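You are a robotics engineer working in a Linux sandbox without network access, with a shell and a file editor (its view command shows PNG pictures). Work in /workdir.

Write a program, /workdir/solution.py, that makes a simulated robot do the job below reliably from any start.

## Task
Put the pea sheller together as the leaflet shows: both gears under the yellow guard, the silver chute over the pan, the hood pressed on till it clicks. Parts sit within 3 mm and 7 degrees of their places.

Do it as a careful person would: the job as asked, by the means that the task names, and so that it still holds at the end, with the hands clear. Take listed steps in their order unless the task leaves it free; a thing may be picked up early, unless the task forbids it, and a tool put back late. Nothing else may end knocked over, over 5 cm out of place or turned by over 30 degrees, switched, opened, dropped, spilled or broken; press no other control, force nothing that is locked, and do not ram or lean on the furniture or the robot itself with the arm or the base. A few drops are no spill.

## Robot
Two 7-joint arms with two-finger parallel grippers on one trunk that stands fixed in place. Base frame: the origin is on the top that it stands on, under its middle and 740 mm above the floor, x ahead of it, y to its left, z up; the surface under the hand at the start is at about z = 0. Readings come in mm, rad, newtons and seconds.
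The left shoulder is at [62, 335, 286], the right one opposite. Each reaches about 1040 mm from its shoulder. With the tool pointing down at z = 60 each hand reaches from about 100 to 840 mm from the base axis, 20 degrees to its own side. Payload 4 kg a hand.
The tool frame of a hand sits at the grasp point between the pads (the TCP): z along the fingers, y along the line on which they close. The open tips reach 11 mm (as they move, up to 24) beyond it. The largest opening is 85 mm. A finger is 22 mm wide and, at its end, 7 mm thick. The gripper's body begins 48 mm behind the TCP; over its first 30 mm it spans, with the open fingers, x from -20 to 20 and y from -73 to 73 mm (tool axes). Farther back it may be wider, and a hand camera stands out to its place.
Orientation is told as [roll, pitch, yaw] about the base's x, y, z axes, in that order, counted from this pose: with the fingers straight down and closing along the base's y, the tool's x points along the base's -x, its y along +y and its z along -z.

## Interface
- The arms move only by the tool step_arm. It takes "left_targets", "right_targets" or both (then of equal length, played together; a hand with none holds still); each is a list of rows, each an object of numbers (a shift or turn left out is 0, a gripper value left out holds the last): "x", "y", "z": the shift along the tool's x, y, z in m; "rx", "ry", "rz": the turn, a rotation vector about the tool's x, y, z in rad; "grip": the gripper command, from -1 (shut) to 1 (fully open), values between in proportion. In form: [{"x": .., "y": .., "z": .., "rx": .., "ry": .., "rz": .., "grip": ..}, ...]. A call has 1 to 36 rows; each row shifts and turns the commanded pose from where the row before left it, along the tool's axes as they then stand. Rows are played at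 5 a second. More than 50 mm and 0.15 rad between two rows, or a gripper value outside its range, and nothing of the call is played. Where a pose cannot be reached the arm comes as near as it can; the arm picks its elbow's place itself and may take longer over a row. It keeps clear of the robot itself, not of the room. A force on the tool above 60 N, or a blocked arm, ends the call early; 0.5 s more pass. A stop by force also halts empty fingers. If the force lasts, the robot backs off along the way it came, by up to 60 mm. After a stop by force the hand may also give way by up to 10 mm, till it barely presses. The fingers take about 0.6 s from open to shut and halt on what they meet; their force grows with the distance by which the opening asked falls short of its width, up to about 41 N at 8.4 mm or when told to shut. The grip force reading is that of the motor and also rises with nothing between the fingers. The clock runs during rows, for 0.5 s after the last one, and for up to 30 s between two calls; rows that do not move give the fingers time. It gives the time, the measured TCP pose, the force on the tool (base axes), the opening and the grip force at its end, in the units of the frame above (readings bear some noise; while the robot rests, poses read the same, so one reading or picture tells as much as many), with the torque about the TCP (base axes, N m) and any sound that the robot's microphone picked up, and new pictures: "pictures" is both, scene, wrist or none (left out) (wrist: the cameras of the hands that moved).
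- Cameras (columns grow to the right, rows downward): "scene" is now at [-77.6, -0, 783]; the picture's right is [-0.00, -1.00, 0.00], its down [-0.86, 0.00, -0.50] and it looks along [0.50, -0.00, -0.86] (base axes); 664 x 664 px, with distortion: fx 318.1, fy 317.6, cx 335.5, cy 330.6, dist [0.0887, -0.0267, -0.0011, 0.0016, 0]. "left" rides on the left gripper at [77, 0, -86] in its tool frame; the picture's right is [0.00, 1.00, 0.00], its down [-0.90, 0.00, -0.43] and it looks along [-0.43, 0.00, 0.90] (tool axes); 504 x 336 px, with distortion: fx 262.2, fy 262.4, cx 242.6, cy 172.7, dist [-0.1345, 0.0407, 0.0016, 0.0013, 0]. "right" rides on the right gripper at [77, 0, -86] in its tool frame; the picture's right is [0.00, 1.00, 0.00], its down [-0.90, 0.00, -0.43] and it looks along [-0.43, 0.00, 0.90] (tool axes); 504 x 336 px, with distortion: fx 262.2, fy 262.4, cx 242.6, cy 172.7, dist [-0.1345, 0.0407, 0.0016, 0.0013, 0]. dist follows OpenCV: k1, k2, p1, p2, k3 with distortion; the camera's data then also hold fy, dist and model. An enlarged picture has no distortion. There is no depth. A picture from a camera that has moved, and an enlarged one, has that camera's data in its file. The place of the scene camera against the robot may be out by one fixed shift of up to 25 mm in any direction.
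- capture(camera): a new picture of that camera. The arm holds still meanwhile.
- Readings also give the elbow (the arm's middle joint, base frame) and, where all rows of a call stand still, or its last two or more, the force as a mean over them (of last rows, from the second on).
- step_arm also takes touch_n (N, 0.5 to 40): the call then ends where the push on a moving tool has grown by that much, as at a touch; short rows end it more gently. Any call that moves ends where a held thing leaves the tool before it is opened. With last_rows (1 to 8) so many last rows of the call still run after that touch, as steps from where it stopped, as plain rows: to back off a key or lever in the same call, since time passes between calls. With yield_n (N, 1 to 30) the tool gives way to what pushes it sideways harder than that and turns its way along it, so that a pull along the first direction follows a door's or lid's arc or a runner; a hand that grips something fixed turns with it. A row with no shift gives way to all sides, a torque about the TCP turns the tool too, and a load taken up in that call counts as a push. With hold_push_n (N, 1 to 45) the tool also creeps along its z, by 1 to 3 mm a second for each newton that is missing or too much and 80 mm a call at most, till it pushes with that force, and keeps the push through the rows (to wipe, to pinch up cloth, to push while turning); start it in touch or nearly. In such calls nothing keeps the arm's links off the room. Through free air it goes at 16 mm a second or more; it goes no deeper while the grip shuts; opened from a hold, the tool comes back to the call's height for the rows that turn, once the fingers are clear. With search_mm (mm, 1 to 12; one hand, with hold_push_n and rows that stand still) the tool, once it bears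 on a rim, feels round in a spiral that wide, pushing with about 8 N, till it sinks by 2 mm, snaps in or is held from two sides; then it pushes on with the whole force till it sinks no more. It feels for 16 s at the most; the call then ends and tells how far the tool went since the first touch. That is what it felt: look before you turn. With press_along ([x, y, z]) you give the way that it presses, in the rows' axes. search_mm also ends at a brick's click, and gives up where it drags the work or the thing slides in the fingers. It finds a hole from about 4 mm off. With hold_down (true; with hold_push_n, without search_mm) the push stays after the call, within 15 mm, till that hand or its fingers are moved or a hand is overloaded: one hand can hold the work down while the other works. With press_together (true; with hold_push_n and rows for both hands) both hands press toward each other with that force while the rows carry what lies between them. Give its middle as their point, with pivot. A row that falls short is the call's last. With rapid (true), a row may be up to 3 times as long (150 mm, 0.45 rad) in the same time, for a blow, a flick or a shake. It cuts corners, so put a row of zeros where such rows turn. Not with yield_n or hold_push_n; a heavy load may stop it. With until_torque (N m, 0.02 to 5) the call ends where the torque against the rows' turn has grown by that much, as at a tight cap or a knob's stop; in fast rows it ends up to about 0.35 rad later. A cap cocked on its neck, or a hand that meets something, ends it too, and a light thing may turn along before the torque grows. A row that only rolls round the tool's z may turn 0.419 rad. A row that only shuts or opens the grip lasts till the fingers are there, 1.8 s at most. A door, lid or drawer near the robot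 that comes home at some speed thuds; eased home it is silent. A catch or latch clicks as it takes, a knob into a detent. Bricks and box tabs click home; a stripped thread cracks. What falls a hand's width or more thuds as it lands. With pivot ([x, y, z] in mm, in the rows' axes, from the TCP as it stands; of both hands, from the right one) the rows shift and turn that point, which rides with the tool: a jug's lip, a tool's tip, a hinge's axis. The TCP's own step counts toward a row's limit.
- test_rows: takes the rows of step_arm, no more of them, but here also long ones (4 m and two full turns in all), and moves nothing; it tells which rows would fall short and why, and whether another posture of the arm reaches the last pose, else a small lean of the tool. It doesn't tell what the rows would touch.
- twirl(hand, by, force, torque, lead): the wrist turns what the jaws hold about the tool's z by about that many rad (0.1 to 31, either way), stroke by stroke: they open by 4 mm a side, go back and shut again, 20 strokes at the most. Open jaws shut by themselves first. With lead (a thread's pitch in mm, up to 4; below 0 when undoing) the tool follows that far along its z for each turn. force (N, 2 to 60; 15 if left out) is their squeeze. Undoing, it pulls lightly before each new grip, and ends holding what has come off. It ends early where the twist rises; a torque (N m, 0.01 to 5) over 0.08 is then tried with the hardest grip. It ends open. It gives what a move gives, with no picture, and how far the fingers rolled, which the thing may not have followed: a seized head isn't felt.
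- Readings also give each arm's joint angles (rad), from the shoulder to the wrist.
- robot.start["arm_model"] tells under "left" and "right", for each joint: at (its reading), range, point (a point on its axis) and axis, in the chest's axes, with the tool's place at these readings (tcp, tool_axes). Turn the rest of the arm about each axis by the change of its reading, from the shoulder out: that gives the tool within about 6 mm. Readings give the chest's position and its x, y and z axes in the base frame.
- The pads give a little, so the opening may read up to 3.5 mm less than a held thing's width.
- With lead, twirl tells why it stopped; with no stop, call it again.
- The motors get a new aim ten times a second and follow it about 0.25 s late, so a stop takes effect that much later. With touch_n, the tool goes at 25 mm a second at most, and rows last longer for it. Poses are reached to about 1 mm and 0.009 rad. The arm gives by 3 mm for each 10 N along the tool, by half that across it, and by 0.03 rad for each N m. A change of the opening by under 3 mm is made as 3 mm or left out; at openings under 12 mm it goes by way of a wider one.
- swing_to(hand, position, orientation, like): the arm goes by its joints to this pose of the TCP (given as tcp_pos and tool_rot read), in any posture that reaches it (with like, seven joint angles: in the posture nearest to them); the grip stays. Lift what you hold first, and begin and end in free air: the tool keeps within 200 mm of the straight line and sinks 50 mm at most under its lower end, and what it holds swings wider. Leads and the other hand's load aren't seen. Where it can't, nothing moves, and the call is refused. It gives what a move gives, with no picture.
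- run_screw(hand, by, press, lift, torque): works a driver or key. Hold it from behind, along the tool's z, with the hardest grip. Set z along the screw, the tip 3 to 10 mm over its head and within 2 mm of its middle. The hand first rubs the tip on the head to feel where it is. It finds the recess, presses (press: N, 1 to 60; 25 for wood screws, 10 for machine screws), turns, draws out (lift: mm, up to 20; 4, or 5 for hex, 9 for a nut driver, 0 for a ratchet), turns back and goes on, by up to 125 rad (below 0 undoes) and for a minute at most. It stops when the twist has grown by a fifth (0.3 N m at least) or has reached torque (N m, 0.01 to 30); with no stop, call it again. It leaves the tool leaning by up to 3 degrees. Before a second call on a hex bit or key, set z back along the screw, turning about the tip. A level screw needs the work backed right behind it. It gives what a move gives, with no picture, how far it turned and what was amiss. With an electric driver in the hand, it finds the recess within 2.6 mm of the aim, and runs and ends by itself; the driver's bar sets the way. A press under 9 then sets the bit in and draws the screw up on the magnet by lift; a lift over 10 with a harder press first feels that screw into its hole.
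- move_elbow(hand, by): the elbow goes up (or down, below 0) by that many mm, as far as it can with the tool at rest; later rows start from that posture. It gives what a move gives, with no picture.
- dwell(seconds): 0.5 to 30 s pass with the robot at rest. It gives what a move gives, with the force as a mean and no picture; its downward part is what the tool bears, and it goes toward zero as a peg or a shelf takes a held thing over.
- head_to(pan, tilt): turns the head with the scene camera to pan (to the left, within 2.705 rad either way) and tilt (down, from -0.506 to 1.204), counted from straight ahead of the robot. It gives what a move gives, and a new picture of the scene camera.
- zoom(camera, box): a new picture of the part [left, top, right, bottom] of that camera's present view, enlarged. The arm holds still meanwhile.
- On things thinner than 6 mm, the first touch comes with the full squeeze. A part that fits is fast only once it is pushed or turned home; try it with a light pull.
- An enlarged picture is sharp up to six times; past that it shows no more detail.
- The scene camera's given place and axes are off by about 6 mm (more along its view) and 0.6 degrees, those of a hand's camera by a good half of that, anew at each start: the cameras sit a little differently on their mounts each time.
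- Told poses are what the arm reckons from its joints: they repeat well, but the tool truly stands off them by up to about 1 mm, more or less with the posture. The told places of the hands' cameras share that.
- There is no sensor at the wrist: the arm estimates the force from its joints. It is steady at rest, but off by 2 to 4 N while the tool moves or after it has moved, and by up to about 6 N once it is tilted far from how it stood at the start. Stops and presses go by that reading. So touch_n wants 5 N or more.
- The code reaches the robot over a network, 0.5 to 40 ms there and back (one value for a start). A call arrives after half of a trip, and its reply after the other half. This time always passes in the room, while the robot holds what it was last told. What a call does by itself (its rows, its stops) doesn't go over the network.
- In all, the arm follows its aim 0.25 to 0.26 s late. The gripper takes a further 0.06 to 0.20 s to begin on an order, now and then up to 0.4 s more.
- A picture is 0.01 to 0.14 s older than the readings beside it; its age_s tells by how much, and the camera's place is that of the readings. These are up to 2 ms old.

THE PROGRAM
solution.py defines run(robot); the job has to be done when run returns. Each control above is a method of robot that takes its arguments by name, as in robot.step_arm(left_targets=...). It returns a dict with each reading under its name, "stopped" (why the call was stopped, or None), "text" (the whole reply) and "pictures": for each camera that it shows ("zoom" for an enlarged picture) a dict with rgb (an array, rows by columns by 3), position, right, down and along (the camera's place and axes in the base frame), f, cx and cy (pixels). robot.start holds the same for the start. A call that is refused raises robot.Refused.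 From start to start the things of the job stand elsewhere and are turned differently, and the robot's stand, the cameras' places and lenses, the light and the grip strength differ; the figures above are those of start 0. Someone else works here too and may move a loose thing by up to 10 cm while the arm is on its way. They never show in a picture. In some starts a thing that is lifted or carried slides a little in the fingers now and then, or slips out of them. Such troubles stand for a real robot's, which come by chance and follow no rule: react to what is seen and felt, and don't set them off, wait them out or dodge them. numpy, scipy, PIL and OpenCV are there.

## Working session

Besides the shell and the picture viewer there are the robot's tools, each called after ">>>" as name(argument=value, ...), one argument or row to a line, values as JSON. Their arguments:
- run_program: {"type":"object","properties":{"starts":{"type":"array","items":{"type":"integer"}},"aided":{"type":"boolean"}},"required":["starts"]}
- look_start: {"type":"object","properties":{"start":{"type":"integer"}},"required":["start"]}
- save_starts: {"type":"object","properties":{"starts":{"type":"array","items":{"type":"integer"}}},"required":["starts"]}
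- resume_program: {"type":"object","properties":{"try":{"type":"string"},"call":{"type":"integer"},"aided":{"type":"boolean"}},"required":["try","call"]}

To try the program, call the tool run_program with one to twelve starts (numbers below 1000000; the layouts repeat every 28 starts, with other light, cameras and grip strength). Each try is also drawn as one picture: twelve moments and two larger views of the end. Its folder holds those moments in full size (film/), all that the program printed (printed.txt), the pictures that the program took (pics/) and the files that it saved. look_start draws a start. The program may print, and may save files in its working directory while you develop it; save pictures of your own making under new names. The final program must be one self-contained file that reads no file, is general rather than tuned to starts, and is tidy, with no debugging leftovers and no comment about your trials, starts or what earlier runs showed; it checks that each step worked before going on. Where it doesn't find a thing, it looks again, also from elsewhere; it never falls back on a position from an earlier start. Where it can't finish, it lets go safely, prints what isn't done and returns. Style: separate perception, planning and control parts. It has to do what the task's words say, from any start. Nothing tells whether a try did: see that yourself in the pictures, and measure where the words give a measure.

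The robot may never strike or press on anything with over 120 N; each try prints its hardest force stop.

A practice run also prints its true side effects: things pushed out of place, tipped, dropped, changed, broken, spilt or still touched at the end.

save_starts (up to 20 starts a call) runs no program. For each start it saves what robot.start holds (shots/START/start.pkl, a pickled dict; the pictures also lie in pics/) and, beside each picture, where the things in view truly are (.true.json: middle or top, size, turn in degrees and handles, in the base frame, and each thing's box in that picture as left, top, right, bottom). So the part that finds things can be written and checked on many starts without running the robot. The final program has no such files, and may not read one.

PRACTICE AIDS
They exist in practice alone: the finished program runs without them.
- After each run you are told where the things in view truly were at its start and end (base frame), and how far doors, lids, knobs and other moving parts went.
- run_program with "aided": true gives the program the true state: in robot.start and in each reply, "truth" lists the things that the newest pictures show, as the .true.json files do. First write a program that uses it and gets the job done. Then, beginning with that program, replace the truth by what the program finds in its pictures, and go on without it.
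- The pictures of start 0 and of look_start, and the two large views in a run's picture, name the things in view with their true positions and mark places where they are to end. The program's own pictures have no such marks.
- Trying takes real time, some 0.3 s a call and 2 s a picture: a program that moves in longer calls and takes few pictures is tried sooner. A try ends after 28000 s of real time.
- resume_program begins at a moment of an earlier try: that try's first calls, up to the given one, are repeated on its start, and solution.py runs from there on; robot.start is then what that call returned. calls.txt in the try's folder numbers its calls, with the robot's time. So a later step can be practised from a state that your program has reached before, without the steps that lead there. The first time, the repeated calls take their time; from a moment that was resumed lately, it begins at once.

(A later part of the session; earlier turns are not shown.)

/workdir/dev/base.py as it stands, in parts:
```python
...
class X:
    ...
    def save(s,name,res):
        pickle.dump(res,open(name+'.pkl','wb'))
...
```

```bash
cd /workdir; ls runs | grep 037; tail -30 runs/037_start11/log.txt | cut -c1-220; grep -n "def way_home" -A60 src/40_planning.py | head -120
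```

```text
037_start10
037_start11
037_start12
037_start14
037_start15
037_start16
037_start17
037_start18
037_start2
037_start4
037_start6
037_start8
 324.8 #189    refine frame 0.81 [ 0.49 -0.74 -0.02] [-0.01 -0.01 -0.  ]
 328.3 #190    travel left True to [482.22 -29.22 171.33] off [ 0.23 -0.01 -0.03] 0.1 w 25.2
 330.6 #191    feel True off [ 0.63 -0.01  0.57] F [-1.7  1.7  3.2]
 330.6 #191 release 
 333.2 #193    travel left True to [482.85 -29.22 202.4 ] off [ 0.   0.2 -0.4] 0.1 w 34.0
 333.2 #194    locate_seated plain roller 0.72 shown 0.95 at [482.28 -29.38 125.89] err [ 0.28  0.62 -0.11] yaw -0.6 tilt 0.3/30 off [ 0.53  0.13 -0.56]
 333.2 #194 fit ==== 7 pressure block
 333.2 #195    test: right hand would fall short: row 6, 7, 8 (row 6: the arm would meet the other arm; short by 95.0 mm and 0.14 rad; no clear posture reaches the last po
 340.1 #197    travel left True to [409.17  89.58 522.  ] off [ 0.17 -0.01  0.4 ] 0.3 w 34.0
 340.1 #197 swing left [ 0.31  0.12 -0.35  1.09  0.06  1.65  1.52]
 341.7 #198    swing [ 0.    0.1  -0.12  1.1   0.01  1.65  1.56]
 345.6 #200    travel right True to [ 489.61 -262.22  123.45] off [-0.52  0.18 -0.75] 0.1 w 41.1
 345.6 #201    locate_afresh pressure block 0.91 shown 1.00 at [ 492.4  -262.99    9.95] err [ 0.4   0.01 -0.05] yaw -0.1 tilt 0.0/0 moved 2.9 turned 1
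 345.6 #202 pick right pressure block final=True pinch 0 lean 0 skew 0.0 open 41
 346.9 #203    travel right True to [ 492.4  -262.99  108.45] off [-0.11  0.16  0.05] 0.1 w 41.1
 350.6 #204    feel True off [-0.01  0.26 -0.65] F [ 0.5 -4.1 -1.5]
 353.0 #206    travel right True to [ 492.39 -262.73   57.8 ] off [0.5 0.4 0.2] 0.1 w 18.9
 353.0 #206    pick width 18.9/18.9 q [ 0.15  0.64 -0.    1.87  0.01  0.62  1.09]
 356.6 #208 PRINT PROVOKED pressu [-46.   0. 206.]
 357.5 #209    travel right False to [444.18 -29.21 194.27] off [-0.19 -0.12 -0.37] 0.3 w 8.8
 357.5 #209 PRINT Setback: the pressure block slipped out of the fingers.
 357.5 #209 recover 
 357.5 #209 hunt 
 361.5 #211    travel right True to [434.66 -35.29 287.42] off [ 0.33  0.16 -1.12] 0.0 w 8.8
 364.5 #217    travel right True to [492.54 -32.03 295.41] off [ 0.65 -0.41 -1.01] 0.2 w 8.8
 367.6 #223    travel right True to [537.06  51.26 272.44] off [ 0.03 -0.09 -0.54] 0.1 w 8.8
 367.6 #227 PRINT haul pressu 3 0.51 shown 0.71 at [-62.   7. 148.] err [158.77 150.68 137.8 ] yaw -16.6 tilt 85.4/0
 367.6 #227 PRINT home pea  0.82/0.39 0.6 0.01
 367.6 #227 survey 
 367.6 #227    way_out False [0.71 1.04 0.03 0.28 0.04 2.01 0.38]
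508:    def way_home(self, arm):
509-        """A way to where the joints can swing home that takes no more leeway than it must, or None."""
510-        usual, path = self.leeway, None
511-        for self.leeway in (usual, 12, 30, 70):
512-            path = path or self.route(arm, arm.porch) or self.way_out(arm) or self.way_back(arm)
513-        self.leeway = usual
514-        return path
515-
516-    @staticmethod
517-    def strain(arm, tool):
518-        """A cost for a pose that rises toward the ends of the arm's reach."""
519-        reach = np.linalg.norm(apply(tool, arm.chain.wrist) - arm.chain.shoulder)
520-        if not 258 < reach < arm.chain.span - 8:
521-            return np.inf
522-        return reach / 1500 + max(0, 310 - reach) / 100 + max(0, reach - arm.chain.span + 50) / 40
523-
524-    def opening_for(self, arm, thing, grasp):
525-        """How wide to open for a grasp, or None if there is no room for it."""
526-        obstacles = self.obstacles(arm, thing)
527-        tool, width = thing.pose @ grasp.closing, grasp.pinch.width
528-        if not self.can_hold(arm, tool, obstacles):
529-            return None
530-        obstacles.append(arm.foot)
531-        askew = angle_between(grasp.closing, grasp.held)
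532-        if self.hand_clearance(tool, width, obstacles) < 1.5:
533-            return None
534-        if askew > .05:
535-            squared = apply(tool @ inverse(grasp.held), feelers(thing.shape, 150))
536-            if min(body.clearance(squared) for body in obstacles) < 2:
537-                return None
538-        for spare, margin in ((22, 2.5), (14, 2.5), (8, 1.5)):
539-            opening = min(85, width + spare + 40 * askew)
540-            ways = (tool, backed(tool, 25), backed(tool, 55), shifted(tool, 30 * Z), shifted(tool, 70 * Z))
541-            if (self.hand_clearance(tool, opening, [thing]) > 1.5
542-                    and all(self.hand_clearance(at, opening, obstacles) > margin for at in ways)):
543-                return opening
544-        return None
545-
546-    def picks(self, things):
547-        """All grasps of these things that are within reach, with their costs."""
548-        for thing in things:
549-            thing.pose = thing.kind.down_of(thing.pose)[1]
550-            for grasp, arm in itertools.product(grasps_of(thing.kind, underside(thing)), self.arms):
551-                tool = thing.pose @ grasp.closing
552-                cost = grasp.cost + self.strain(arm, tool) + .08 * abs(spin_between(arm.tool, tool))
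553-                if cost < np.inf:
554-                    at_hand = gap_between(arm.tool, backed(tool, LOOK_BACK)) < 30
555-                    yield cost - .4 * at_hand, arm, thing, grasp
556-
557-    def seat_poses(self, step):
558-        return [self.bench.seat(step) @ way for way in step.turns]
559-
560-    def can_seat(self, arm, step, target, held, width, margin=1.9):
561-        """Whether the hand has room to set a part at its seat and to let go of it."""
562-        tool = shifted(target @ held, Z * step.drop)
563-        obstacles = [self.bench.frame, *self.bench.seated]
564-        return (self.strain(arm, tool) < np.inf
565-                and all(self.hand_clearance(shifted(tool, Z * up), width + spare, obstacles) > margin
566-                        for up, spare in ((0, 0), (0, 8), (12, 8), (30, 8))))
567-
568-    def lift(self, tool, load, obstacles):
```

```bash
cd /workdir; cat dev/debug.py | head -170; cat dev/build.sh
```

```text
# ======================= development wrapper (not part of the final program) =======================
import pickle, time, os, traceback, builtins
np.set_printoptions(precision=2, suppress=True, linewidth=220)
_KINDS = {k.name: k for k in PARTS + (REST, LEAFLET, FRAME)}
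class _P(pickle.Pickler):
    def persistent_id(self, o):
        if isinstance(o, Kind): return ('kind', o.name)
        if isinstance(o, Shape):
            for k in _KINDS.values():
                if k.shape is o: return ('shape', k.name)
            if o is HEAD_POST: return ('post', 0)
            return _MADE.get(id(o))
class _U(pickle.Unpickler):
    def find_class(self, m, n): return globals()[n] if n in ('View', 'Body', 'Thing', 'Sighting', 'Load') else super().find_class(m, n)
    def persistent_load(self, p):
        return {'kind': lambda n: _KINDS[n], 'shape': lambda n: _KINDS[n].shape, 'post': lambda n: HEAD_POST, 'hand': draw_hand, 'limb': draw_limb}[p[0]](p[1])
_MADE = {}
def _track(tag, f):
    def g(n):
        s = f(n); _MADE[id(s)] = (tag, n); return s
    return g
draw_hand, draw_limb = _track('hand', draw_hand), _track('limb', draw_limb)
def _plain(o):
    if isinstance(o, View): return ('View', o.rgb, o.f, o.middle, o.camera, [_plain(h) for h in o.hiders], o.light)
    if isinstance(o, Body): return ('Body', o.shape, o.pose, o.blur, getattr(o, 'kind', None), getattr(o, 'astray', False))
    if isinstance(o, Sighting): return ('Sighting', o.pose, o.score, o.shown, o.colours)
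    if isinstance(o, (list, tuple)): return ('List', [_plain(x) for x in o])
    return None if callable(o) else o
def _back(o):
    if not isinstance(o, tuple): return o
    if o[0] == 'View': return View(*o[1:5], [_back(h) for h in o[5]], o[6])
    if o[0] == 'Body': return Thing(*o[1:])
    if o[0] == 'Sighting': return Sighting(*o[1:])
    return [_back(x) for x in o[1]]
def _load(path):
    with open(path, 'rb') as f:
        while True:
            try: yield _back(_U(f).load())
            except (EOFError, pickle.UnpicklingError): return
class _Spy:
    def __init__(s, robot):
        s.r, s.start, s.Refused, s.n, s.t, s.truth = robot, robot.start, robot.Refused, 0, 0, []
        s.log, s.cases, s.calls = open('log.txt', 'w'), open('cases.pkl', 'wb'), open('calls.pkl', 'wb')
        pickle.dump(robot.start, open('start.pkl', 'wb'))
    def say(s, *a): builtins.print(f'{s.t:6.1f} #{s.n:<3d}', *a, file=s.log, flush=True)
    def case(s, *a): _P(s.cases).dump(_plain(a)); s.cases.flush()
    def __getattr__(s, name):
        def call(**kw):
            try: r = getattr(s.r, name)(**kw)
            except s.Refused as e:
                s.n += 1; s.say('   REFUSED', name, str(e)[:200]); raise
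            s.n += 1; s.t = r.get('t', s.t)
            if name not in ('zoom', 'test_rows'): s.truth = []
            if r.get('pictures') and 'truth' in r: s.truth = s.truth + [t for t in r['truth'] if t['centre'] not in [u['centre'] for u in s.truth]]
            pickle.dump((s.n, name, kw, {k: v for k, v in r.items() if k != 'pictures'}), s.calls); s.calls.flush()
            if name == 'test_rows' and 'fall short' in r['text']: s.say('   test:', r['text'][:150])
            if r.get('stopped'): s.say('   STOP', r['stopped'], [(k, r[k]) for k in r if k.endswith('_force') and 'grip' not in k and k[:4] in str(kw)[:8]])
            extra = {k: v for k, v in r.items() if not k.startswith(('left', 'right', 'chest', 'head', 'every row')) and 'of its own' not in k and k not in ('t', 'text', 'stopped', 'truth', 'pictures')}
            if extra: s.say('   EXTRA', str(extra)[:260])
            return r
        return call
    def near(s, kind, at):
        name = 'roller hood' if kind is HOOD else kind.name; c = apply(at, kind.shape.centre)
        T = [t for t in s.truth if t['name'] == name]
        if not T: return ''
        t = min(T, key=lambda t: np.linalg.norm(t['centre'] - c))
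        return f"err {c - t['centre']} yaw {(np.degrees(yaw_of(at)) - t['yaw'] + 90) % 180 - 90:.1f} tilt {np.degrees(np.arccos(np.clip(at[2, 2], -1, 1))):.1f}/{t['tilt']}"
_read = Arm.read
Arm.read = lambda a, reply: (_read(a, reply), setattr(a, 'force', np.array(reply[a.name + '_force'], float)))[0]
_run = run
def run(robot):
    spy = _Spy(robot); G = globals(); depth = [0]
    G['print'] = lambda *a: spy.say('PRINT', *a)
    def see(name, show):
        f = G[name]
        def g(*a):
            depth[0] += 1
            try: r = f(*a)
            finally: depth[0] -= 1
            if not depth[0] and show(a, r) is not None: spy.case(name, spy.n, a, r, {'t': spy.truth}); spy.say('  ', name, show(a, r))
            return r
        G[name] = g
    std = lambda a, r: f'{a[1].name} {r.score:.2f} shown {r.shown:.2f} at {apply(r.pose, a[1].shape.centre)} {spy.near(a[1], r.pose)}'
    see('locate_near', lambda a, r: std(a, r) + f' moved {gap_between(a[2], r.pose):.1f}')
    see('locate_lying', std); see('locate_seated', lambda a, r: std(a, r) + f' off {apply(r.pose, a[1].shape.middle) - apply(a[2], a[1].shape.middle)}')
    see('locate_held', lambda a, r: std(a, r) + f' slid {a[2][:3, :3].T @ (r.pose - a[2] @ a[3])[:3, 3]} {np.degrees(rotvec_of(inverse(a[2]) @ r.pose @ inverse(a[3])))}')
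    see('refine', lambda a, r: f'frame {r.score:.2f} {(r.pose - a[2])[:3, 3]} {np.degrees(rotvec_of(inverse(a[2]) @ r.pose))}' if a[1] is FRAME.shape else None)
    see('calibrate', lambda a, r: f'{len(a[0])} views {r[2]:.2f} frame {r[0][:3, 3]} {np.degrees(rotvec_of(r[0]))} cam {r[1][:3, 3]} {np.degrees(rotvec_of(r[1]))}')
    see('discover_leaflet', lambda a, r: 'None' if r is None else f'{r[:3, 3]} {yaw_of(r):.2f} {spy.near(LEAFLET, r)}')
    see('locate_afresh', lambda a, r: std(a, r) + f' moved {gap_between(a[2], r.pose):.1f} turned {np.degrees(angle_between(a[2], r.pose)):.0f}')
    see('locate', lambda a, r: f'astray {r.score:.2f} shown {r.shown:.2f} moved {gap_between(a[2][0], r.pose):.1f}')
    haul = Dragnet.haul
    def hauled(net, hunches):
        depth[0] += 1
        try: r = haul(net, hunches)
        finally: depth[0] -= 1
        spy.case('haul', spy.n, [net.views, net.kind, net.centre, hunches], r, {'t': spy.truth})
        spy.say('PRINT', 'haul', net.kind.name[:6], len(net.views), f'{r.score:.2f} shown {r.shown:.2f} at {(apply(r.pose, net.kind.shape.centre) - net.centre * (1, 1, 0)).round()} {spy.near(net.kind, r.pose)}')
        return r
    Dragnet.haul = hauled
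    recheck = Scout.recheck
    def rechecked(sc, net, step):
        h = net.fitted(step.kind.shape, sc.bench.seat(step)); off = inverse(sc.bench.seat(step)) @ h.pose
        spy.say('PRINT', f'home {step.kind.name[:4]} {h.score:.2f}/{h.shown:.2f} {np.linalg.norm(apply(off, step.kind.shape.middle) - step.kind.shape.middle):.1f} {angle_between(off, np.eye(4)):.2f}')
        recheck(sc, net, step)
    Scout.recheck = rechecked
    d = G['discover']
    def discover(*a, **k):
        depth[0] += 1
        try: r = d(*a, **k)
        finally: depth[0] -= 1
        old = [c[1].pose for c in k.get('claims', ())]; R = r; r = [(t.kind, t.pose) for t in R]
        if any(a[1].values()): spy.say('   discover', 'missing', {q.name: n - sum(f is q for f, _ in r) for q, n in a[1].items() if n > sum(f is q for f, _ in r)}, *[f'{q.name} {apply(x, q.shape.centre).round()} {spy.near(q, x)};' for q, x in r if not any(x is o for o in old)])
        return R
    G['discover'] = discover
    def note(cls, name, before=None, after=None):
        f = getattr(cls, name, None)
        def g(self, *a, **k):
            if before: spy.say(name, before(self, *a, **k))
            r = f(self, *a, **k)
            if after: spy.say('  ', name, after(self, r, *a, **k))
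            return r
        if f: setattr(cls, name, g)
    def checkpoint(j, step):
        i = STEPS.index(step); b = j.bench
        with open(f'state{i}.pkl', 'wb') as f: _P(f).dump(_plain((spy.n, b.frame, b.loose, b.seated, np.array(b.ground), dict(j.scout.cameras.errors, bias=[a.bias for a in j.arms]))))
        return f'==== {i} {step.kind.name}'
    note(Job, 'fit', checkpoint)
    note(Job, 'pick', lambda j, t: f'{t.arm.name} {t.thing.kind.name} final={not t.laying} pinch {t.thing.kind.pinches.index(t.grasp.pinch)} lean {np.degrees(lean_of(t.thing.pose @ t.grasp.closing)):.0f} skew {angle_between(t.grasp.held, t.grasp.closing):.1f} open {t.opening:.0f}',
         lambda j, r, t: f'width {t.arm.width:.1f}/{t.grasp.pinch.width} q {t.arm.joints}')
    note(Rig, 'feel', None, lambda j, r, arm, goal, *a: f'{r} off {(arm.tool - goal)[:3, 3]} F {arm.force}')
    note(Rig, 'press', None, lambda j, r, arm, *a: f'{a} at {arm.tool[:3, 3]} F {arm.force}')
    note(Rig, 'swing', lambda j, arm, *a: f'{arm.name} {arm.joints}', lambda j, r, arm, *a: f'{arm.joints}')
    def travelled(j, r, arm, w, *a):
        return f'{arm.name} {r} to {w[-1][:3, 3]} off {(arm.tool - w[-1])[:3, 3]} {np.degrees(angle_between(arm.tool, w[-1])):.1f} w {arm.width:.1f}'
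    note(Rig, 'travel', None, travelled)
    for n in ('lay_down', 'put_back', 'press_home', 'recover', 'release'): note(Job, n, lambda *a, **k: '')
    note(Planner, 'way_back', None, lambda j, r, arm: f'{r is not None} {arm.joints}')
    for n in ('survey', 'search', 'face', 'inspect', 'hunt'): note(Scout, n, lambda *a, **k: '')
    note(Planner, 'dragging', None, lambda j, m, t: m and f'PRINT DRAG {m.arm.name} lean {np.degrees(lean_of(m.tool)):.0f} stroke {m.stroke.round()} from {(t.centre - j.bench.frame.pose[:3, 3]).round()}')
    note(Job, 'drag', None, lambda j, r, t: f'PRINT dragged to {(t.centre - j.bench.frame.pose[:3, 3]).round()}' if r else '')
    note(Planner, 'pouring', None, lambda j, m, arm: f'PRINT POUR {m and (m[1][-1][:3, 3].round(), m[1][-1][:3, 2])}')
    note(Rig, 'probe', None, lambda j, r, arm: f'at {arm.tool[:3, 3]}')
    note(Planner, 'way_out', None, lambda j, r, arm: f'{r is not None} {arm.joints}')
    note(Cameras, 'overview', None, lambda j, r: spy.case('overview', spy.n, [r], None, {'t': spy.truth}))
    note(Cameras, 'all_round', None, lambda j, r, arm: spy.case('all_round', spy.n, [r], None, {'t': spy.truth}))
    if DROPS:
        # DROPS = (chance, most, radius about the frame, earliest steps to choose from)
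        rng = np.random.default_rng(int(sum(robot.start['left_tcp_pos']) * 10 + robot.start['pictures']['scene']['f'] * 100)); play = Rig.play; plan = {}; jobs = []; init = Job.__init__
        Job.__init__ = lambda j, r: (init(j, r), jobs.append(j))[0]; first = rng.choice(DROPS[3])
        def dropping(rig, arm, poses, **o):
            b = jobs[0].bench
            if arm.load and (len(DROPS) < 5 or arm.load.kind in (BRONZE, NYLON, PRESSURE)) and not o and arm.load not in plan and len(b.seated) >= first and gap_between(poses[-1], arm.aim) > 60 and sum(plan.values()) < DROPS[1]:
                near = [k for k, p in enumerate(poses[:33]) if np.linalg.norm((p - b.frame.pose)[:2, 3]) < DROPS[2]]
                plan[arm.load] = bool(near) and rng.random() < DROPS[0]
                if plan[arm.load]:
                    k = max(0, rng.choice(near) - 1); rows = rig.rows(arm.aim, poses[:k + 3]); rows[k]['grip'] = min(1., (arm.load.width + 8) / 42.5 - 1)
                    rig.call('step_arm', **{arm.name + '_targets': rows}); arm.sent_to(poses[:k + 3][-1])
                    spy.say('PRINT', 'PROVOKED', arm.load.kind.name[:6], (poses[k] - b.frame.pose)[:3, 3].round())
                    rig.set_jaws(arm, max(arm.load.width - arm.load.kind.squeeze, .3)); return False
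            return play(rig, arm, poses, **o)
        Rig.play = dropping
    if RESUME:
        folder, index = RESUME; now = robot.start; spy.start = pickle.load(open(f'/workdir/runs/{folder}/start.pkl', 'rb'))
        def prepare(j):
            spy.n, frame, j.bench.loose, j.bench.seated, ground, j.scout.cameras.errors = next(_load(f'/workdir/runs/{folder}/state{index}.pkl'))
            j.bench.frame, j.bench.ground = Body(frame.shape, frame.pose), list(ground)
            j.scout.calibrated = list(j.arms)
# build.sh [debug [RESUME [LAST]]]
cd /workdir; cat src/*.py > solution.py
if [ -n "$1" ]; then printf "\nRESUME = ${2:-None}\nLAST = ${3:-None}\nDROPS = ${DROPS:-0}\n" >> solution.py; cat dev/debug.py >> solution.py; fi
python -c "import ast;ast.parse(open('/workdir/solution.py').read())" && wc -l solution.py
```

>>> run_program(
  starts=[276,277,278,279,280,281,282,283],
)

```text
start 276: the program ran to its end; ended at 616 s after 385 calls; force stops 0; side effects: none; picture: runs/039_start276/film.png
truly, at the start (base frame, mm): pea pan middle [895.0, -20.0, 17.0], turned 174.0 degrees; bronze bearing middle [565.0, -219.0, 7.0], turned -113.0 degrees; bronze bearing middle [236.0, -141.0, 7.0], turned 131.0 degrees; nylon bearing middle [165.0, -229.0, 13.0], turned -83.0 degrees; nylon bearing middle [293.0, -7.0, 13.0], turned -159.0 degrees; pressure block middle [441.0, 162.0, 10.0], turned 163.0 degrees; pressure block middle [532.0, 103.0, 10.0], turned 46.0 degrees; crank roller middle [871.0, -134.0, 11.0], turned 5.0 degrees; plain roller middle [919.0, 97.0, 13.0], turned 37.0 degrees; feed chute middle [269.0, 81.0, 23.0], turned -8.0 degrees; hull chute middle [379.0, -343.0, 18.0], turned -166.0 degrees; gear guard middle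 [137.0, 50.0, 38.0], turned -166.0 degrees; roller hood middle [667.0, 89.0, 16.0], turned 149.0 degrees
truly, at the end (base frame, mm): pea pan middle [491.0, -98.0, 35.0], turned 180.0 degrees; bronze bearing middle [536.0, -30.0, 93.0], turned 180.0 degrees; bronze bearing middle [444.0, -30.0, 93.0], turned 180.0 degrees; nylon bearing middle [536.0, -30.0, 113.0], turned 0.0 degrees; nylon bearing middle [444.0, -30.0, 113.0], turned 180.0 degrees; pressure block middle [444.0, -29.0, 137.0], turned -180.0 degrees; pressure block middle [536.0, -30.0, 137.0], turned 0.0 degrees; crank roller middle [508.0, -30.0, 74.0], turned 0.0 degrees; plain roller middle [481.0, -30.0, 126.0], turned 0.0 degrees; feed chute middle [489.0, -85.0, 107.0], turned 0.0 degrees; hull chute middle [490.0, 25.0, 102.0], turned 0.0 degrees; gear guard middle [419.0, -30.0, 110.0], turned 0.0 degrees; roller hood middle [490.0, -30.0, 154.0], turned -180.0 degrees
Setback: the pea pan is not seen in the fingers.
The pea sheller is put together, and its hood has clicked.

start 277: the program ran to its end; ended at 547 s after 342 calls; force stops 0; side effects: none; picture: runs/039_start277/film.png
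truly, at the start (base frame, mm): pea pan middle [557.0, 88.0, 17.0], turned 0.0 degrees; bronze bearing middle [356.0, 92.0, 7.0], turned -65.0 degrees; bronze bearing middle [354.0, 211.0, 7.0], turned 60.0 degrees; nylon bearing middle [401.0, -238.0, 13.0], turned -75.0 degrees; nylon bearing middle [233.0, 124.0, 13.0], turned 45.0 degrees; pressure block middle [467.0, -230.0, 10.0], turned -111.0 degrees; pressure block middle [219.0, -151.0, 10.0], turned 117.0 degrees; crank roller middle [767.0, -179.0, 11.0], turned 18.0 degrees; plain roller middle [546.0, -119.0, 17.0], turned 128.0 degrees; feed chute middle [54.0, -131.0, 23.0], turned -101.0 degrees; hull chute middle [187.0, -36.0, 18.0], turned -16.0 degrees; gear guard middle [325.0, -179.0, 38.0], turned 53.0 degrees; roller hood middle [830.0, -23.0, 16.0], turned 146.0 degrees; roller rest middle [590.0, -22.0, 14.0], turned 18.0 degrees; leaflet middle [708.0, 314.0, 133.0], turned 0.0 degrees
truly, at the end (base frame, mm): pea pan middle [391.0, -98.0, 35.0], turned 0.0 degrees; nylon bearing middle [344.0, -30.0, 113.0], turned 0.0 degrees; pressure block middle [344.0, -30.0, 137.0], turned 180.0 degrees; crank roller middle [409.0, -30.0, 74.0], turned 0.0 degrees; plain roller middle [382.0, -29.0, 126.0], turned 0.0 degrees; feed chute middle [390.0, -85.0, 107.0], turned 0.0 degrees; hull chute middle [389.0, 25.0, 102.0], turned 0.0 degrees; gear guard middle [319.0, -30.0, 110.0], turned 0.0 degrees; roller hood middle [390.0, -30.0, 154.0], turned 180.0 degrees
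Setback: the bronze bearing slipped out of the fingers.
The pea sheller is put together, and its hood has clicked.

start 278: the program ran to its end; ended at 572 s after 344 calls; force stops 0; side effects: none; picture: runs/039_start278/film.png
truly, at the start (base frame, mm): pea pan middle [354.0, -206.0, 17.0], turned 0.0 degrees; bronze bearing middle [536.0, -198.0, 7.0], turned -134.0 degrees; bronze bearing middle [319.0, 8.0, 7.0], turned 75.0 degrees; nylon bearing middle [337.0, 206.0, 13.0], turned 43.0 degrees; nylon bearing middle [282.0, 69.0, 13.0], turned 81.0 degrees; pressure block middle [190.0, -43.0, 10.0], turned -17.0 degrees; pressure block middle [540.0, 78.0, 10.0], turned 91.0 degrees; crank roller middle [859.0, -128.0, 11.0], turned -7.0 degrees; plain roller middle [778.0, 114.0, 13.0], turned -103.0 degrees; feed chute middle [168.0, 203.0, 23.0], turned -63.0 degrees; hull chute middle [206.0, -296.0, 18.0], turned 125.0 degrees; gear guard middle [274.0, -110.0, 38.0], turned -159.0 degrees; roller hood middle [660.0, -170.0, 16.0], turned 74.0 degrees
truly, at the end (base frame, mm): pea pan middle [491.0, -97.0, 35.0], turned 0.0 degrees; bronze bearing middle [444.0, -30.0, 93.0], turned 180.0 degrees; bronze bearing middle [536.0, -30.0, 93.0], turned 0.0 degrees; nylon bearing middle [444.0, -30.0, 113.0], turned 0.0 degrees; nylon bearing middle [536.0, -30.0, 113.0], turned 0.0 degrees; pressure block middle [536.0, -30.0, 137.0], turned 179.0 degrees; plain roller middle [482.0, -29.0, 126.0], turned 0.0 degrees; feed chute middle [491.0, -85.0, 107.0], turned 0.0 degrees; hull chute middle [489.0, 25.0, 102.0], turned 0.0 degrees; gear guard middle [418.0, -30.0, 110.0], turned 0.0 degrees; roller hood middle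 [490.0, -30.0, 154.0], turned 0.0 degrees
Setback: the fingers did not close on the bronze bearing.
The pea sheller is put together, and its hood has clicked.

start 279: the program ran to its end; ended at 477 s after 311 calls; force stops 0; side effects: none; picture: runs/039_start279/film.png
truly, at the start (base frame, mm): pea pan middle [374.0, 153.0, 17.0], turned 55.0 degrees; bronze bearing middle [464.0, -287.0, 7.0], turned -58.0 degrees; bronze bearing middle [181.0, -131.0, 7.0], turned 109.0 degrees; nylon bearing middle [541.0, -206.0, 13.0], turned 93.0 degrees; nylon bearing middle [475.0, -226.0, 13.0], turned -98.0 degrees; pressure block middle [502.0, 120.0, 10.0], turned 135.0 degrees; pressure block middle [321.0, -1.0, 10.0], turned 55.0 degrees; crank roller middle [859.0, -209.0, 11.0], turned 3.0 degrees; plain roller middle [702.0, -179.0, 13.0], turned 100.0 degrees; feed chute middle [252.0, 226.0, 23.0], turned -174.0 degrees; hull chute middle [223.0, 98.0, 18.0], turned -95.0 degrees; gear guard middle [473.0, 63.0, 38.0], turned 106.0 degrees; roller hood middle [793.0, 97.0, 16.0], turned 22.0 degrees
truly, at the end (base frame, mm): pea pan middle [490.0, -99.0, 35.0], turned 0.0 degrees; bronze bearing middle [444.0, -30.0, 93.0], turned 0.0 degrees; bronze bearing middle [536.0, -30.0, 93.0], turned 180.0 degrees; nylon bearing middle [536.0, -30.0, 113.0], turned 180.0 degrees; nylon bearing middle [444.0, -30.0, 113.0], turned 180.0 degrees; pressure block middle [536.0, -30.0, 137.0], turned -180.0 degrees; pressure block middle [444.0, -30.0, 137.0], turned 0.0 degrees; crank roller middle [508.0, -30.0, 74.0], turned 0.0 degrees; plain roller middle [482.0, -30.0, 126.0], turned 0.0 degrees; feed chute middle [490.0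, -85.0, 107.0], turned 0.0 degrees; hull chute middle [490.0, 25.0, 102.0], turned 0.0 degrees; gear guard middle [418.0, -30.0, 110.0], turned -1.0 degrees; roller hood middle [490.0, -30.0, 154.0], turned 0.0 degrees
The pea sheller is put together, and its hood has clicked.

start 280: the program ran to its end; ended at 523 s after 333 calls; force stops 0; side effects: none; picture: runs/039_start280/film.png
truly, at the start (base frame, mm): pea pan middle [522.0, -221.0, 17.0], turned 130.0 degrees; bronze bearing middle [198.0, 190.0, 7.0], turned -35.0 degrees; bronze bearing middle [215.0, -317.0, 7.0], turned 159.0 degrees; nylon bearing middle [217.0, -200.0, 13.0], turned 136.0 degrees; nylon bearing middle [443.0, 103.0, 13.0], turned -175.0 degrees; pressure block middle [282.0, 46.0, 10.0], turned -125.0 degrees; pressure block middle [401.0, -182.0, 10.0], turned 64.0 degrees; crank roller middle [782.0, -136.0, 11.0], turned -2.0 degrees; plain roller middle [730.0, 36.0, 16.0], turned 77.0 degrees; feed chute middle [309.0, 134.0, 23.0], turned 171.0 degrees; hull chute middle [278.0, -45.0, 18.0], turned 4.0 degrees; gear guard middle [129.0, -202.0, 38.0], turned -29.0 degrees; roller hood middle [921.0, 75.0, 16.0], turned 137.0 degrees; leaflet middle [672.0, 299.0, 133.0], turned 3.0 degrees
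truly, at the end (base frame, mm): pea pan middle [490.0, -97.0, 35.0], turned 180.0 degrees; nylon bearing middle [444.0, -30.0, 113.0], turned -180.0 degrees; pressure block middle [444.0, -30.0, 137.0], turned -180.0 degrees; pressure block middle [536.0, -30.0, 137.0], turned 0.0 degrees; crank roller middle [508.0, -30.0, 74.0], turned 0.0 degrees; plain roller middle [482.0, -31.0, 126.0], turned 0.0 degrees; feed chute middle [490.0, -85.0, 107.0], turned 0.0 degrees; hull chute middle [491.0, 25.0, 102.0], turned 0.0 degrees; gear guard middle [419.0, -29.0, 110.0], turned 0.0 degrees; roller hood middle [490.0, -30.0, 154.0], turned -180.0 degrees
Setback: the fingers did not close on the bronze bearing.
The pea sheller is put together, and its hood has clicked.

start 281: the program ran to its end; ended at 480 s after 299 calls; force stops 0; side effects: none; picture: runs/039_start281/film.png
truly, at the start (base frame, mm): pea pan middle [307.0, 151.0, 17.0], turned -75.0 degrees; bronze bearing middle [342.0, -256.0, 7.0], turned -114.0 degrees; bronze bearing middle [132.0, -28.0, 7.0], turned -97.0 degrees; nylon bearing middle [228.0, -53.0, 13.0], turned -55.0 degrees; nylon bearing middle [525.0, -154.0, 13.0], turned 42.0 degrees; pressure block middle [139.0, -80.0, 10.0], turned -132.0 degrees; pressure block middle [284.0, -212.0, 10.0], turned -53.0 degrees; crank roller middle [675.0, -226.0, 11.0], turned 9.0 degrees; plain roller middle [543.0, -40.0, 13.0], turned -113.0 degrees; feed chute middle [62.0, -175.0, 23.0], turned -11.0 degrees; hull chute middle [28.0, 128.0, 18.0], turned 117.0 degrees; gear guard middle [196.0, 30.0, 38.0], turned 116.0 degrees; roller hood middle [851.0, -21.0, 16.0], turned 87.0 degrees; leaflet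 middle [621.0, 311.0, 133.0], turned 4.0 degrees; roller rest middle [640.0, -10.0, 14.0], turned 0.0 degrees
truly, at the end (base frame, mm): pea pan middle [391.0, -98.0, 35.0], turned 0.0 degrees; bronze bearing middle [344.0, -30.0, 93.0], turned 180.0 degrees; nylon bearing middle [436.0, -29.0, 113.0], turned 0.0 degrees; crank roller middle [407.0, -30.0, 74.0], turned 0.0 degrees; plain roller middle [383.0, -29.0, 126.0], turned 0.0 degrees; feed chute middle [390.0, -85.0, 107.0], turned 0.0 degrees; hull chute middle [390.0, 25.0, 102.0], turned 0.0 degrees; gear guard middle [319.0, -30.0, 110.0], turned 0.0 degrees; roller hood middle [390.0, -30.0, 154.0], turned -180.0 degrees
The pea sheller is put together, and its hood has clicked.

start 282: the program ran to its end; ended at 776 s after 485 calls; force stops 0; side effects: none; picture: runs/039_start282/film.png
truly, at the start (base frame, mm): pea pan middle [666.0, 82.0, 17.0], turned -43.0 degrees; bronze bearing middle [350.0, -207.0, 7.0], turned 143.0 degrees; bronze bearing middle [236.0, 149.0, 7.0], turned -89.0 degrees; nylon bearing middle [443.0, -194.0, 13.0], turned -50.0 degrees; nylon bearing middle [323.0, -278.0, 13.0], turned -57.0 degrees; pressure block middle [571.0, 128.0, 10.0], turned 40.0 degrees; pressure block middle [461.0, 135.0, 10.0], turned 82.0 degrees; crank roller middle [791.0, -118.0, 11.0], turned 0.0 degrees; plain roller middle [741.0, -213.0, 13.0], turned 173.0 degrees; feed chute middle [151.0, -24.0, 23.0], turned -97.0 degrees; hull chute middle [355.0, 154.0, 18.0], turned -106.0 degrees; gear guard middle [24.0, 102.0, 38.0], turned -172.0 degrees; roller hood middle [832.0, 9.0, 16.0], turned -57.0 degrees; leaflet middle [712.0, 303.0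, 133.0], turned 5.0 degrees; roller rest middle [690.0, -10.0, 14.0], turned 0.0 degrees
truly, at the end (base frame, mm): pea pan middle [440.0, -98.0, 35.0], turned 0.0 degrees; bronze bearing middle [486.0, -30.0, 93.0], turned 0.0 degrees; nylon bearing middle [394.0, -30.0, 113.0], turned 0.0 degrees; pressure block middle [394.0, -30.0, 137.0], turned 0.0 degrees; pressure block middle [486.0, -30.0, 137.0], turned 0.0 degrees; crank roller middle [458.0, -30.0, 74.0], turned 0.0 degrees; plain roller middle [432.0, -31.0, 126.0], turned 0.0 degrees; feed chute middle [440.0, -85.0, 107.0], turned 0.0 degrees; hull chute middle [440.0, 25.0, 102.0], turned 0.0 degrees; gear guard middle [369.0, -30.0, 110.0], turned -1.0 degrees; roller hood middle [440.0, -30.0, 154.0], turned 0.0 degrees
Setback: the fingers did not close on the pea pan.
Setback: the bronze bearing slipped out of the fingers.
Setback: the bronze bearing slipped out of the fingers.
Setback: the bronze bearing slipped out of the fingers.
The pea sheller is put together, and its hood has clicked.

start 283: the program ran to its end; ended at 626 s after 412 calls; force stops 0; side effects: none; picture: runs/039_start283/film.png
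truly, at the start (base frame, mm): pea pan middle [675.0, -165.0, 17.0], turned 97.0 degrees; bronze bearing middle [423.0, 131.0, 7.0], turned 151.0 degrees; bronze bearing middle [278.0, 9.0, 7.0], turned 29.0 degrees; nylon bearing middle [510.0, 76.0, 13.0], turned -46.0 degrees; nylon bearing middle [267.0, -318.0, 13.0], turned -114.0 degrees; pressure block middle [452.0, -199.0, 10.0], turned -91.0 degrees; pressure block middle [352.0, 62.0, 10.0], turned -141.0 degrees; crank roller middle [841.0, -93.0, 11.0], turned 0.0 degrees; plain roller middle [809.0, 91.0, 13.0], turned 113.0 degrees; feed chute middle [69.0, -125.0, 23.0], turned -179.0 degrees; hull chute middle [355.0, -241.0, 18.0], turned -12.0 degrees; gear guard middle [135.0, -37.0, 38.0], turned -149.0 degrees; roller hood middle [935.0, 45.0, 16.0], turned -18.0 degrees; leaflet middle [711.0, 285.0, 133.0], turned 1.0 degrees
truly, at the end (base frame, mm): pea pan middle [491.0, -98.0, 35.0], turned 180.0 degrees; bronze bearing middle [536.0, -30.0, 93.0], turned -180.0 degrees; bronze bearing middle [444.0, -30.0, 93.0], turned 0.0 degrees; nylon bearing middle [444.0, -30.0, 113.0], turned 0.0 degrees; pressure block middle [536.0, -29.0, 137.0], turned -180.0 degrees; pressure block middle [444.0, -30.0, 137.0], turned -180.0 degrees; crank roller middle [507.0, -30.0, 74.0], turned 0.0 degrees; plain roller middle [481.0, -31.0, 126.0], turned 0.0 degrees; feed chute middle [490.0, -85.0, 107.0], turned 0.0 degrees; hull chute middle [490.0, 25.0, 102.0], turned 0.0 degrees; gear guard middle [419.0, -29.0, 110.0], turned 0.0 degrees; roller hood middle [490.0, -30.0, 154.0], turned 0.0 degrees
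Setback: the pea pan slipped out of the fingers.
Setback: the fingers did not close on the crank roller.
Setback: the pressure block slipped out of the fingers.
The pea sheller is put together, and its hood has clicked.
```

```bash
cd /workdir; cp solution.py /tmp/solution_039.py; ls runs/039_start281/pics | wc -l; ls runs/039_start281/pics | tail -24 | tr '\n' ' '; grep -n "^STEPS" -B22 -A20 src/20_kit.py
```

```text
118
249_zoom.json 249_zoom.png 257_zoom.json 257_zoom.png 264_zoom.json 264_zoom.png 272_zoom.json 272_zoom.png 282_zoom.json 282_zoom.png 288_zoom.json 288_zoom.png 294_zoom.json 294_zoom.png 303_zoom.json 303_zoom.png 308_zoom.json 308_zoom.png 312_zoom.json 312_zoom.png 321_zoom.json 321_zoom.png 326_zoom.json 326_zoom.png 232-            (Pinch((0, 0, 23), Y, 10.1, (4.8,), (0, 10), SKEWS), Pinch((0, 0, 23), X, 44, (4.8,), cost=1.5),
233-             Pinch((0, 0, 8), Y, 52.4, (5,), (0, 35), cost=2.5),
234-             *(Pinch((35 * s, 22 * t, 7.7), Z, 15.45, (9,), cost=2.5) for s in SIDES for t in SIDES),
235-             *(Pinch((0, 24.15 * s, 4), Y, 3.9, (4.5,), (0, 12), cost=3.5) for s in SIDES)),
236-            (np.eye(4), HALF_TURN), squeeze=12)
237-PARTS = (HOOD, CRANK, HULL, PLAIN, GUARD, BRONZE, PAN, FEED, NYLON, PRESSURE)
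238-
239-
240-@dataclass(eq=False)
241-class Step:
242-    """One part to set into the frame, straight down."""
243-    kind: Kind
244-    seat: tuple             # where its origin ends, in the frame's axes
245-    mouth: float            # the height of its origin when it is just clear of all that it passes
246-    drop: float = 0.0       # how far above its seat it is let go, where the fingers can't follow it down
247-    lean: float = .3        # how far from upright the hand may be that sets it
248-    turns: tuple = ()       # the ways round that it may sit, if they aren't its twins
249-
250-    def __post_init__(self):
251-        self.turns = self.turns or self.kind.twins
252-
253-
254:STEPS = (
255-    Step(PAN, (0, -68.3, BOARD_TOP), 26, lean=1.),
256-    *(Step(BRONZE, (46 * s, 0, 86), POST_TOP) for s in SIDES),
257-    Step(CRANK, (0, 0, 99.5), POST_TOP + 4, turns=QUARTER_ROLLS[1::2] + QUARTER_ROLLS[:1]),
258-    *(Step(NYLON, (46 * s, 0, 100), POST_TOP) for s in SIDES),
259-    Step(PLAIN, (0, 0, 126.5), POST_TOP + 4),
260-    *(Step(PRESSURE, (46 * s, 0, 127), POST_TOP, drop=5) for s in SIDES),
261-    Step(HULL, (0, 54, 86), POST_TOP),
262-    Step(FEED, (0, -53.8, 86), POST_TOP),
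263-    Step(GUARD, (-71.7, 0, 72), 140),
264-    Step(HOOD, (0, 0, 139.5), POST_TOP, lean=.6),
265-)
266-
267-
268-def tip_reach(width):
269-    """How far the fingertips reach past the TCP at an opening."""
270-    return min(24.0, np.sqrt(57.15 ** 2 - (width / 2 - 4.9) ** 2) - 32.04) if width > 10 else 24.0
271-
272-
273-@functools.cache
274-def draw_hand(width):
```

View /workdir/runs/039_start281/film.png

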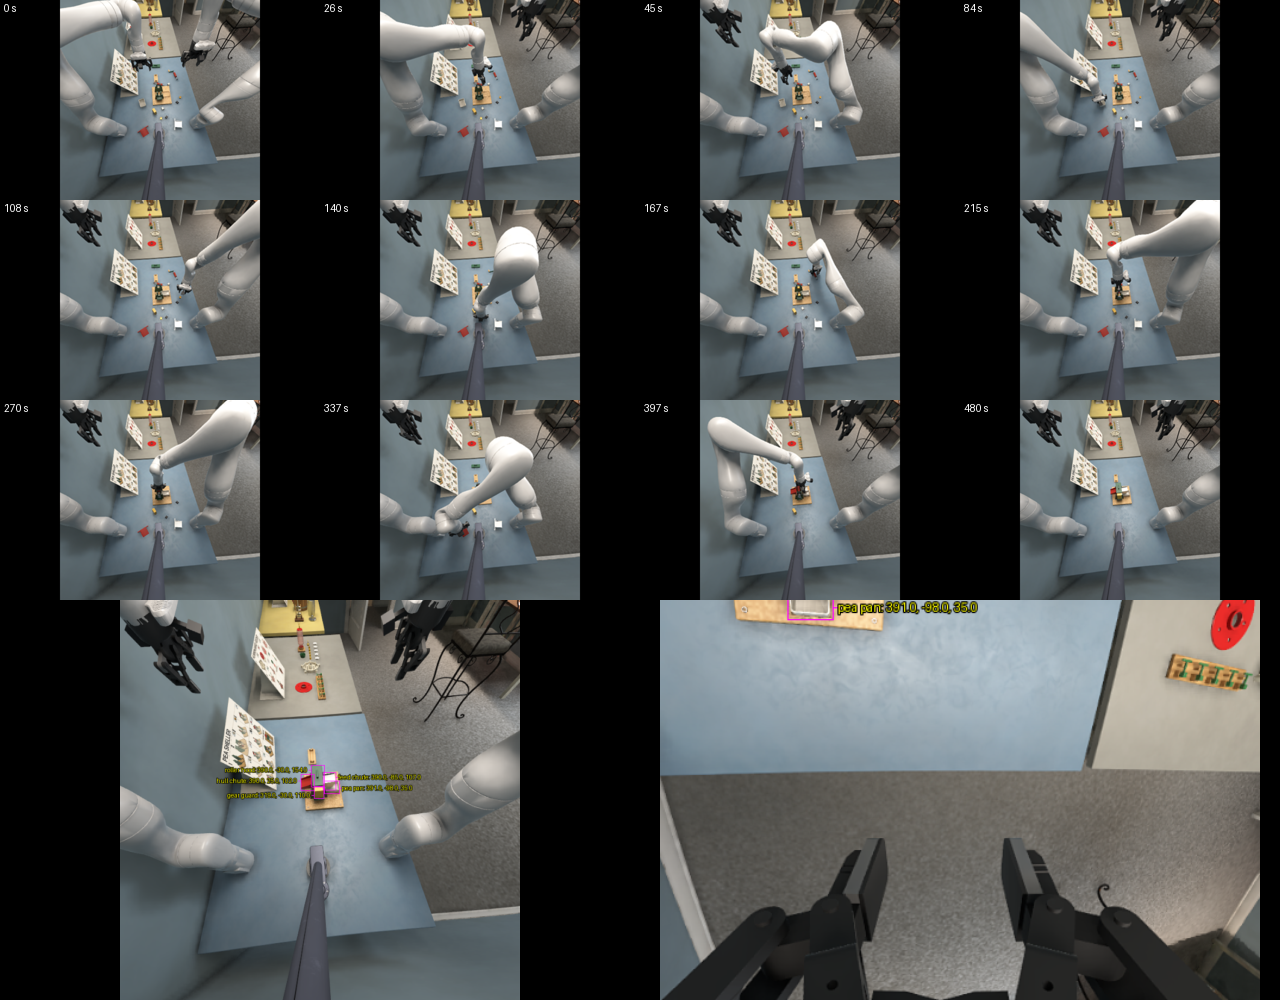

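```bash
cd /workdir; cat > dev/inner.py <<'E'
import sys,glob,os
from PIL import Image,ImageDraw
runs=sorted(sum([glob.glob(f'runs/{r}_start*') for r in sys.argv[2:]],[]),key=lambda d:int(d.split('start')[1]))
k=int(sys.argv[1]); W=400
sheet=Image.new('RGB',(W*4,330*((len(runs)+3)//4)))
for i,d in enumerate(runs):
    fs=sorted(glob.glob(d+'/pics/*_zoom.png'),key=lambda f:int(os.path.basename(f).split('_')[0]))
    im=Image.open(fs[-k]); im.thumbnail((W,330)); ImageDraw.Draw(im).text((4,4),d[5:],fill='magenta')
    sheet.paste(im,(i%4*W,i//4*330))
sheet.save('/tmp/inner.png')
E
python dev/inner.py 4 038 039
```

```text
(no output)
```

View /tmp/inner.png

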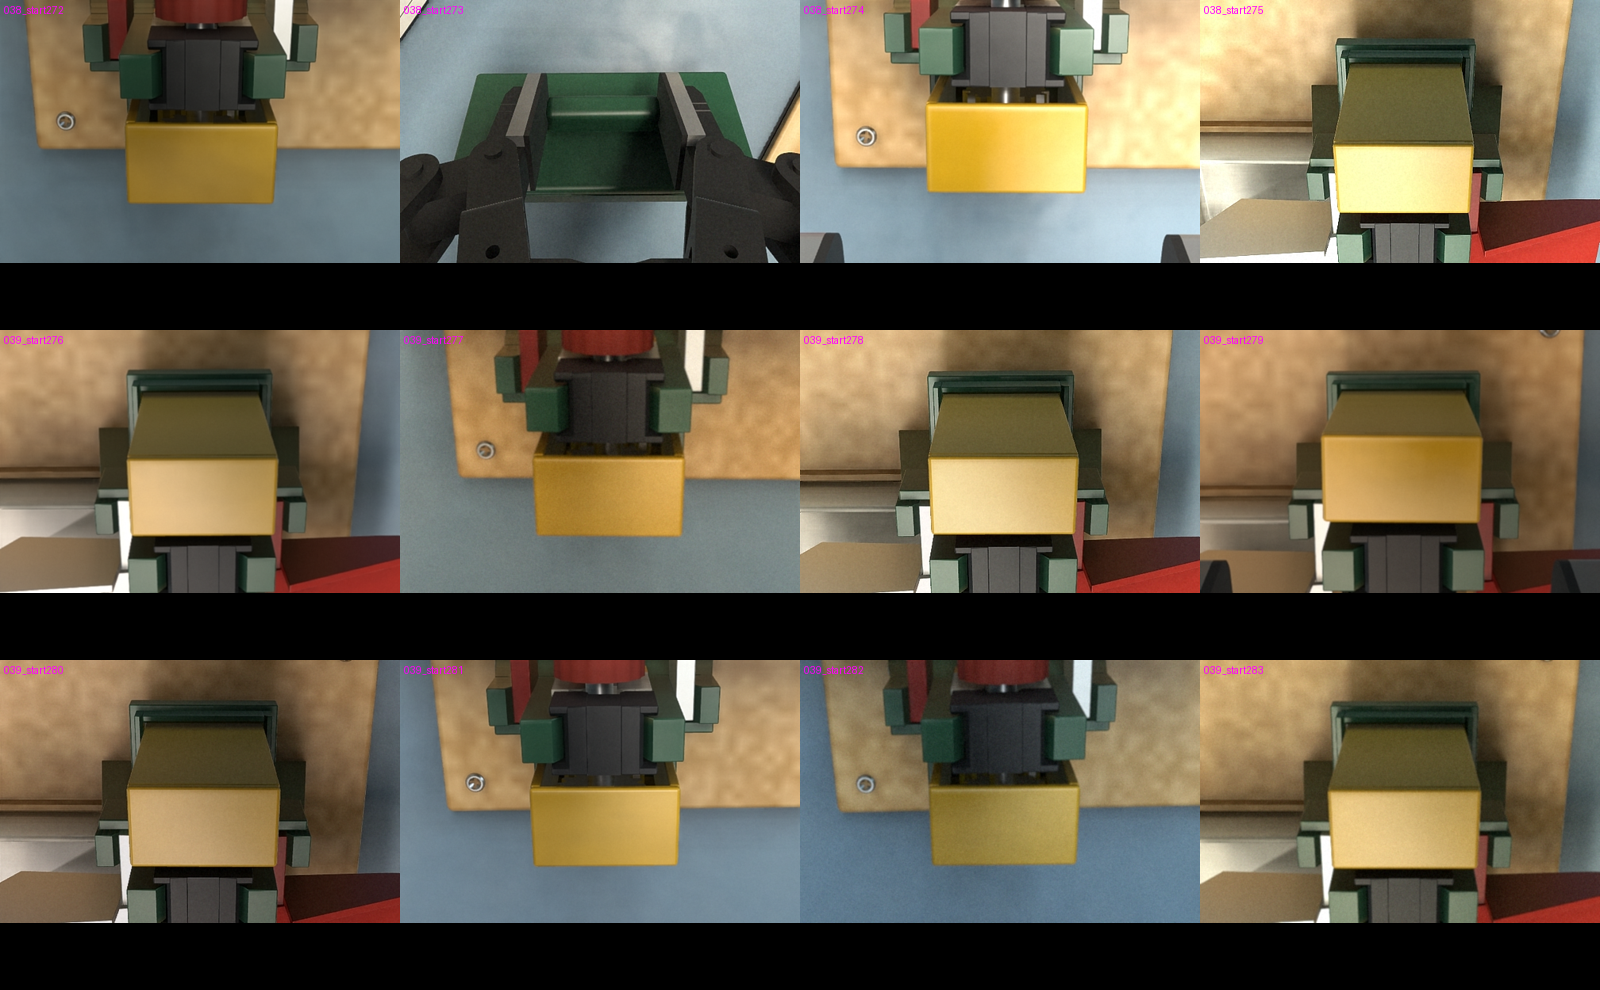

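```bash
cd /workdir; cat > dev/inner.py <<'E'
import sys,glob,os
from PIL import Image,ImageDraw
ks=[int(k) for k in sys.argv[1].split(',')]
runs=sys.argv[2:]; W=390
sheet=Image.new('RGB',(W*len(ks),262*len(runs)))
for i,r in enumerate(runs):
    d=glob.glob(f'runs/*_start{r}')[-1]
    fs=sorted(glob.glob(d+'/pics/*_zoom.png'),key=lambda f:int(os.path.basename(f).split('_')[0]))
    for j,k in enumerate(ks):
        im=Image.open(fs[-k]); im.thumbnail((W,260)); ImageDraw.Draw(im).text((4,4),f'{d[5:]} -{k}',fill='magenta')
        sheet.paste(im,(j*W,i*262))
sheet.save('/tmp/inner.png')
E
python dev/inner.py 16,13,11,8,5 277 280 281 282
```

```text
(no output)
```

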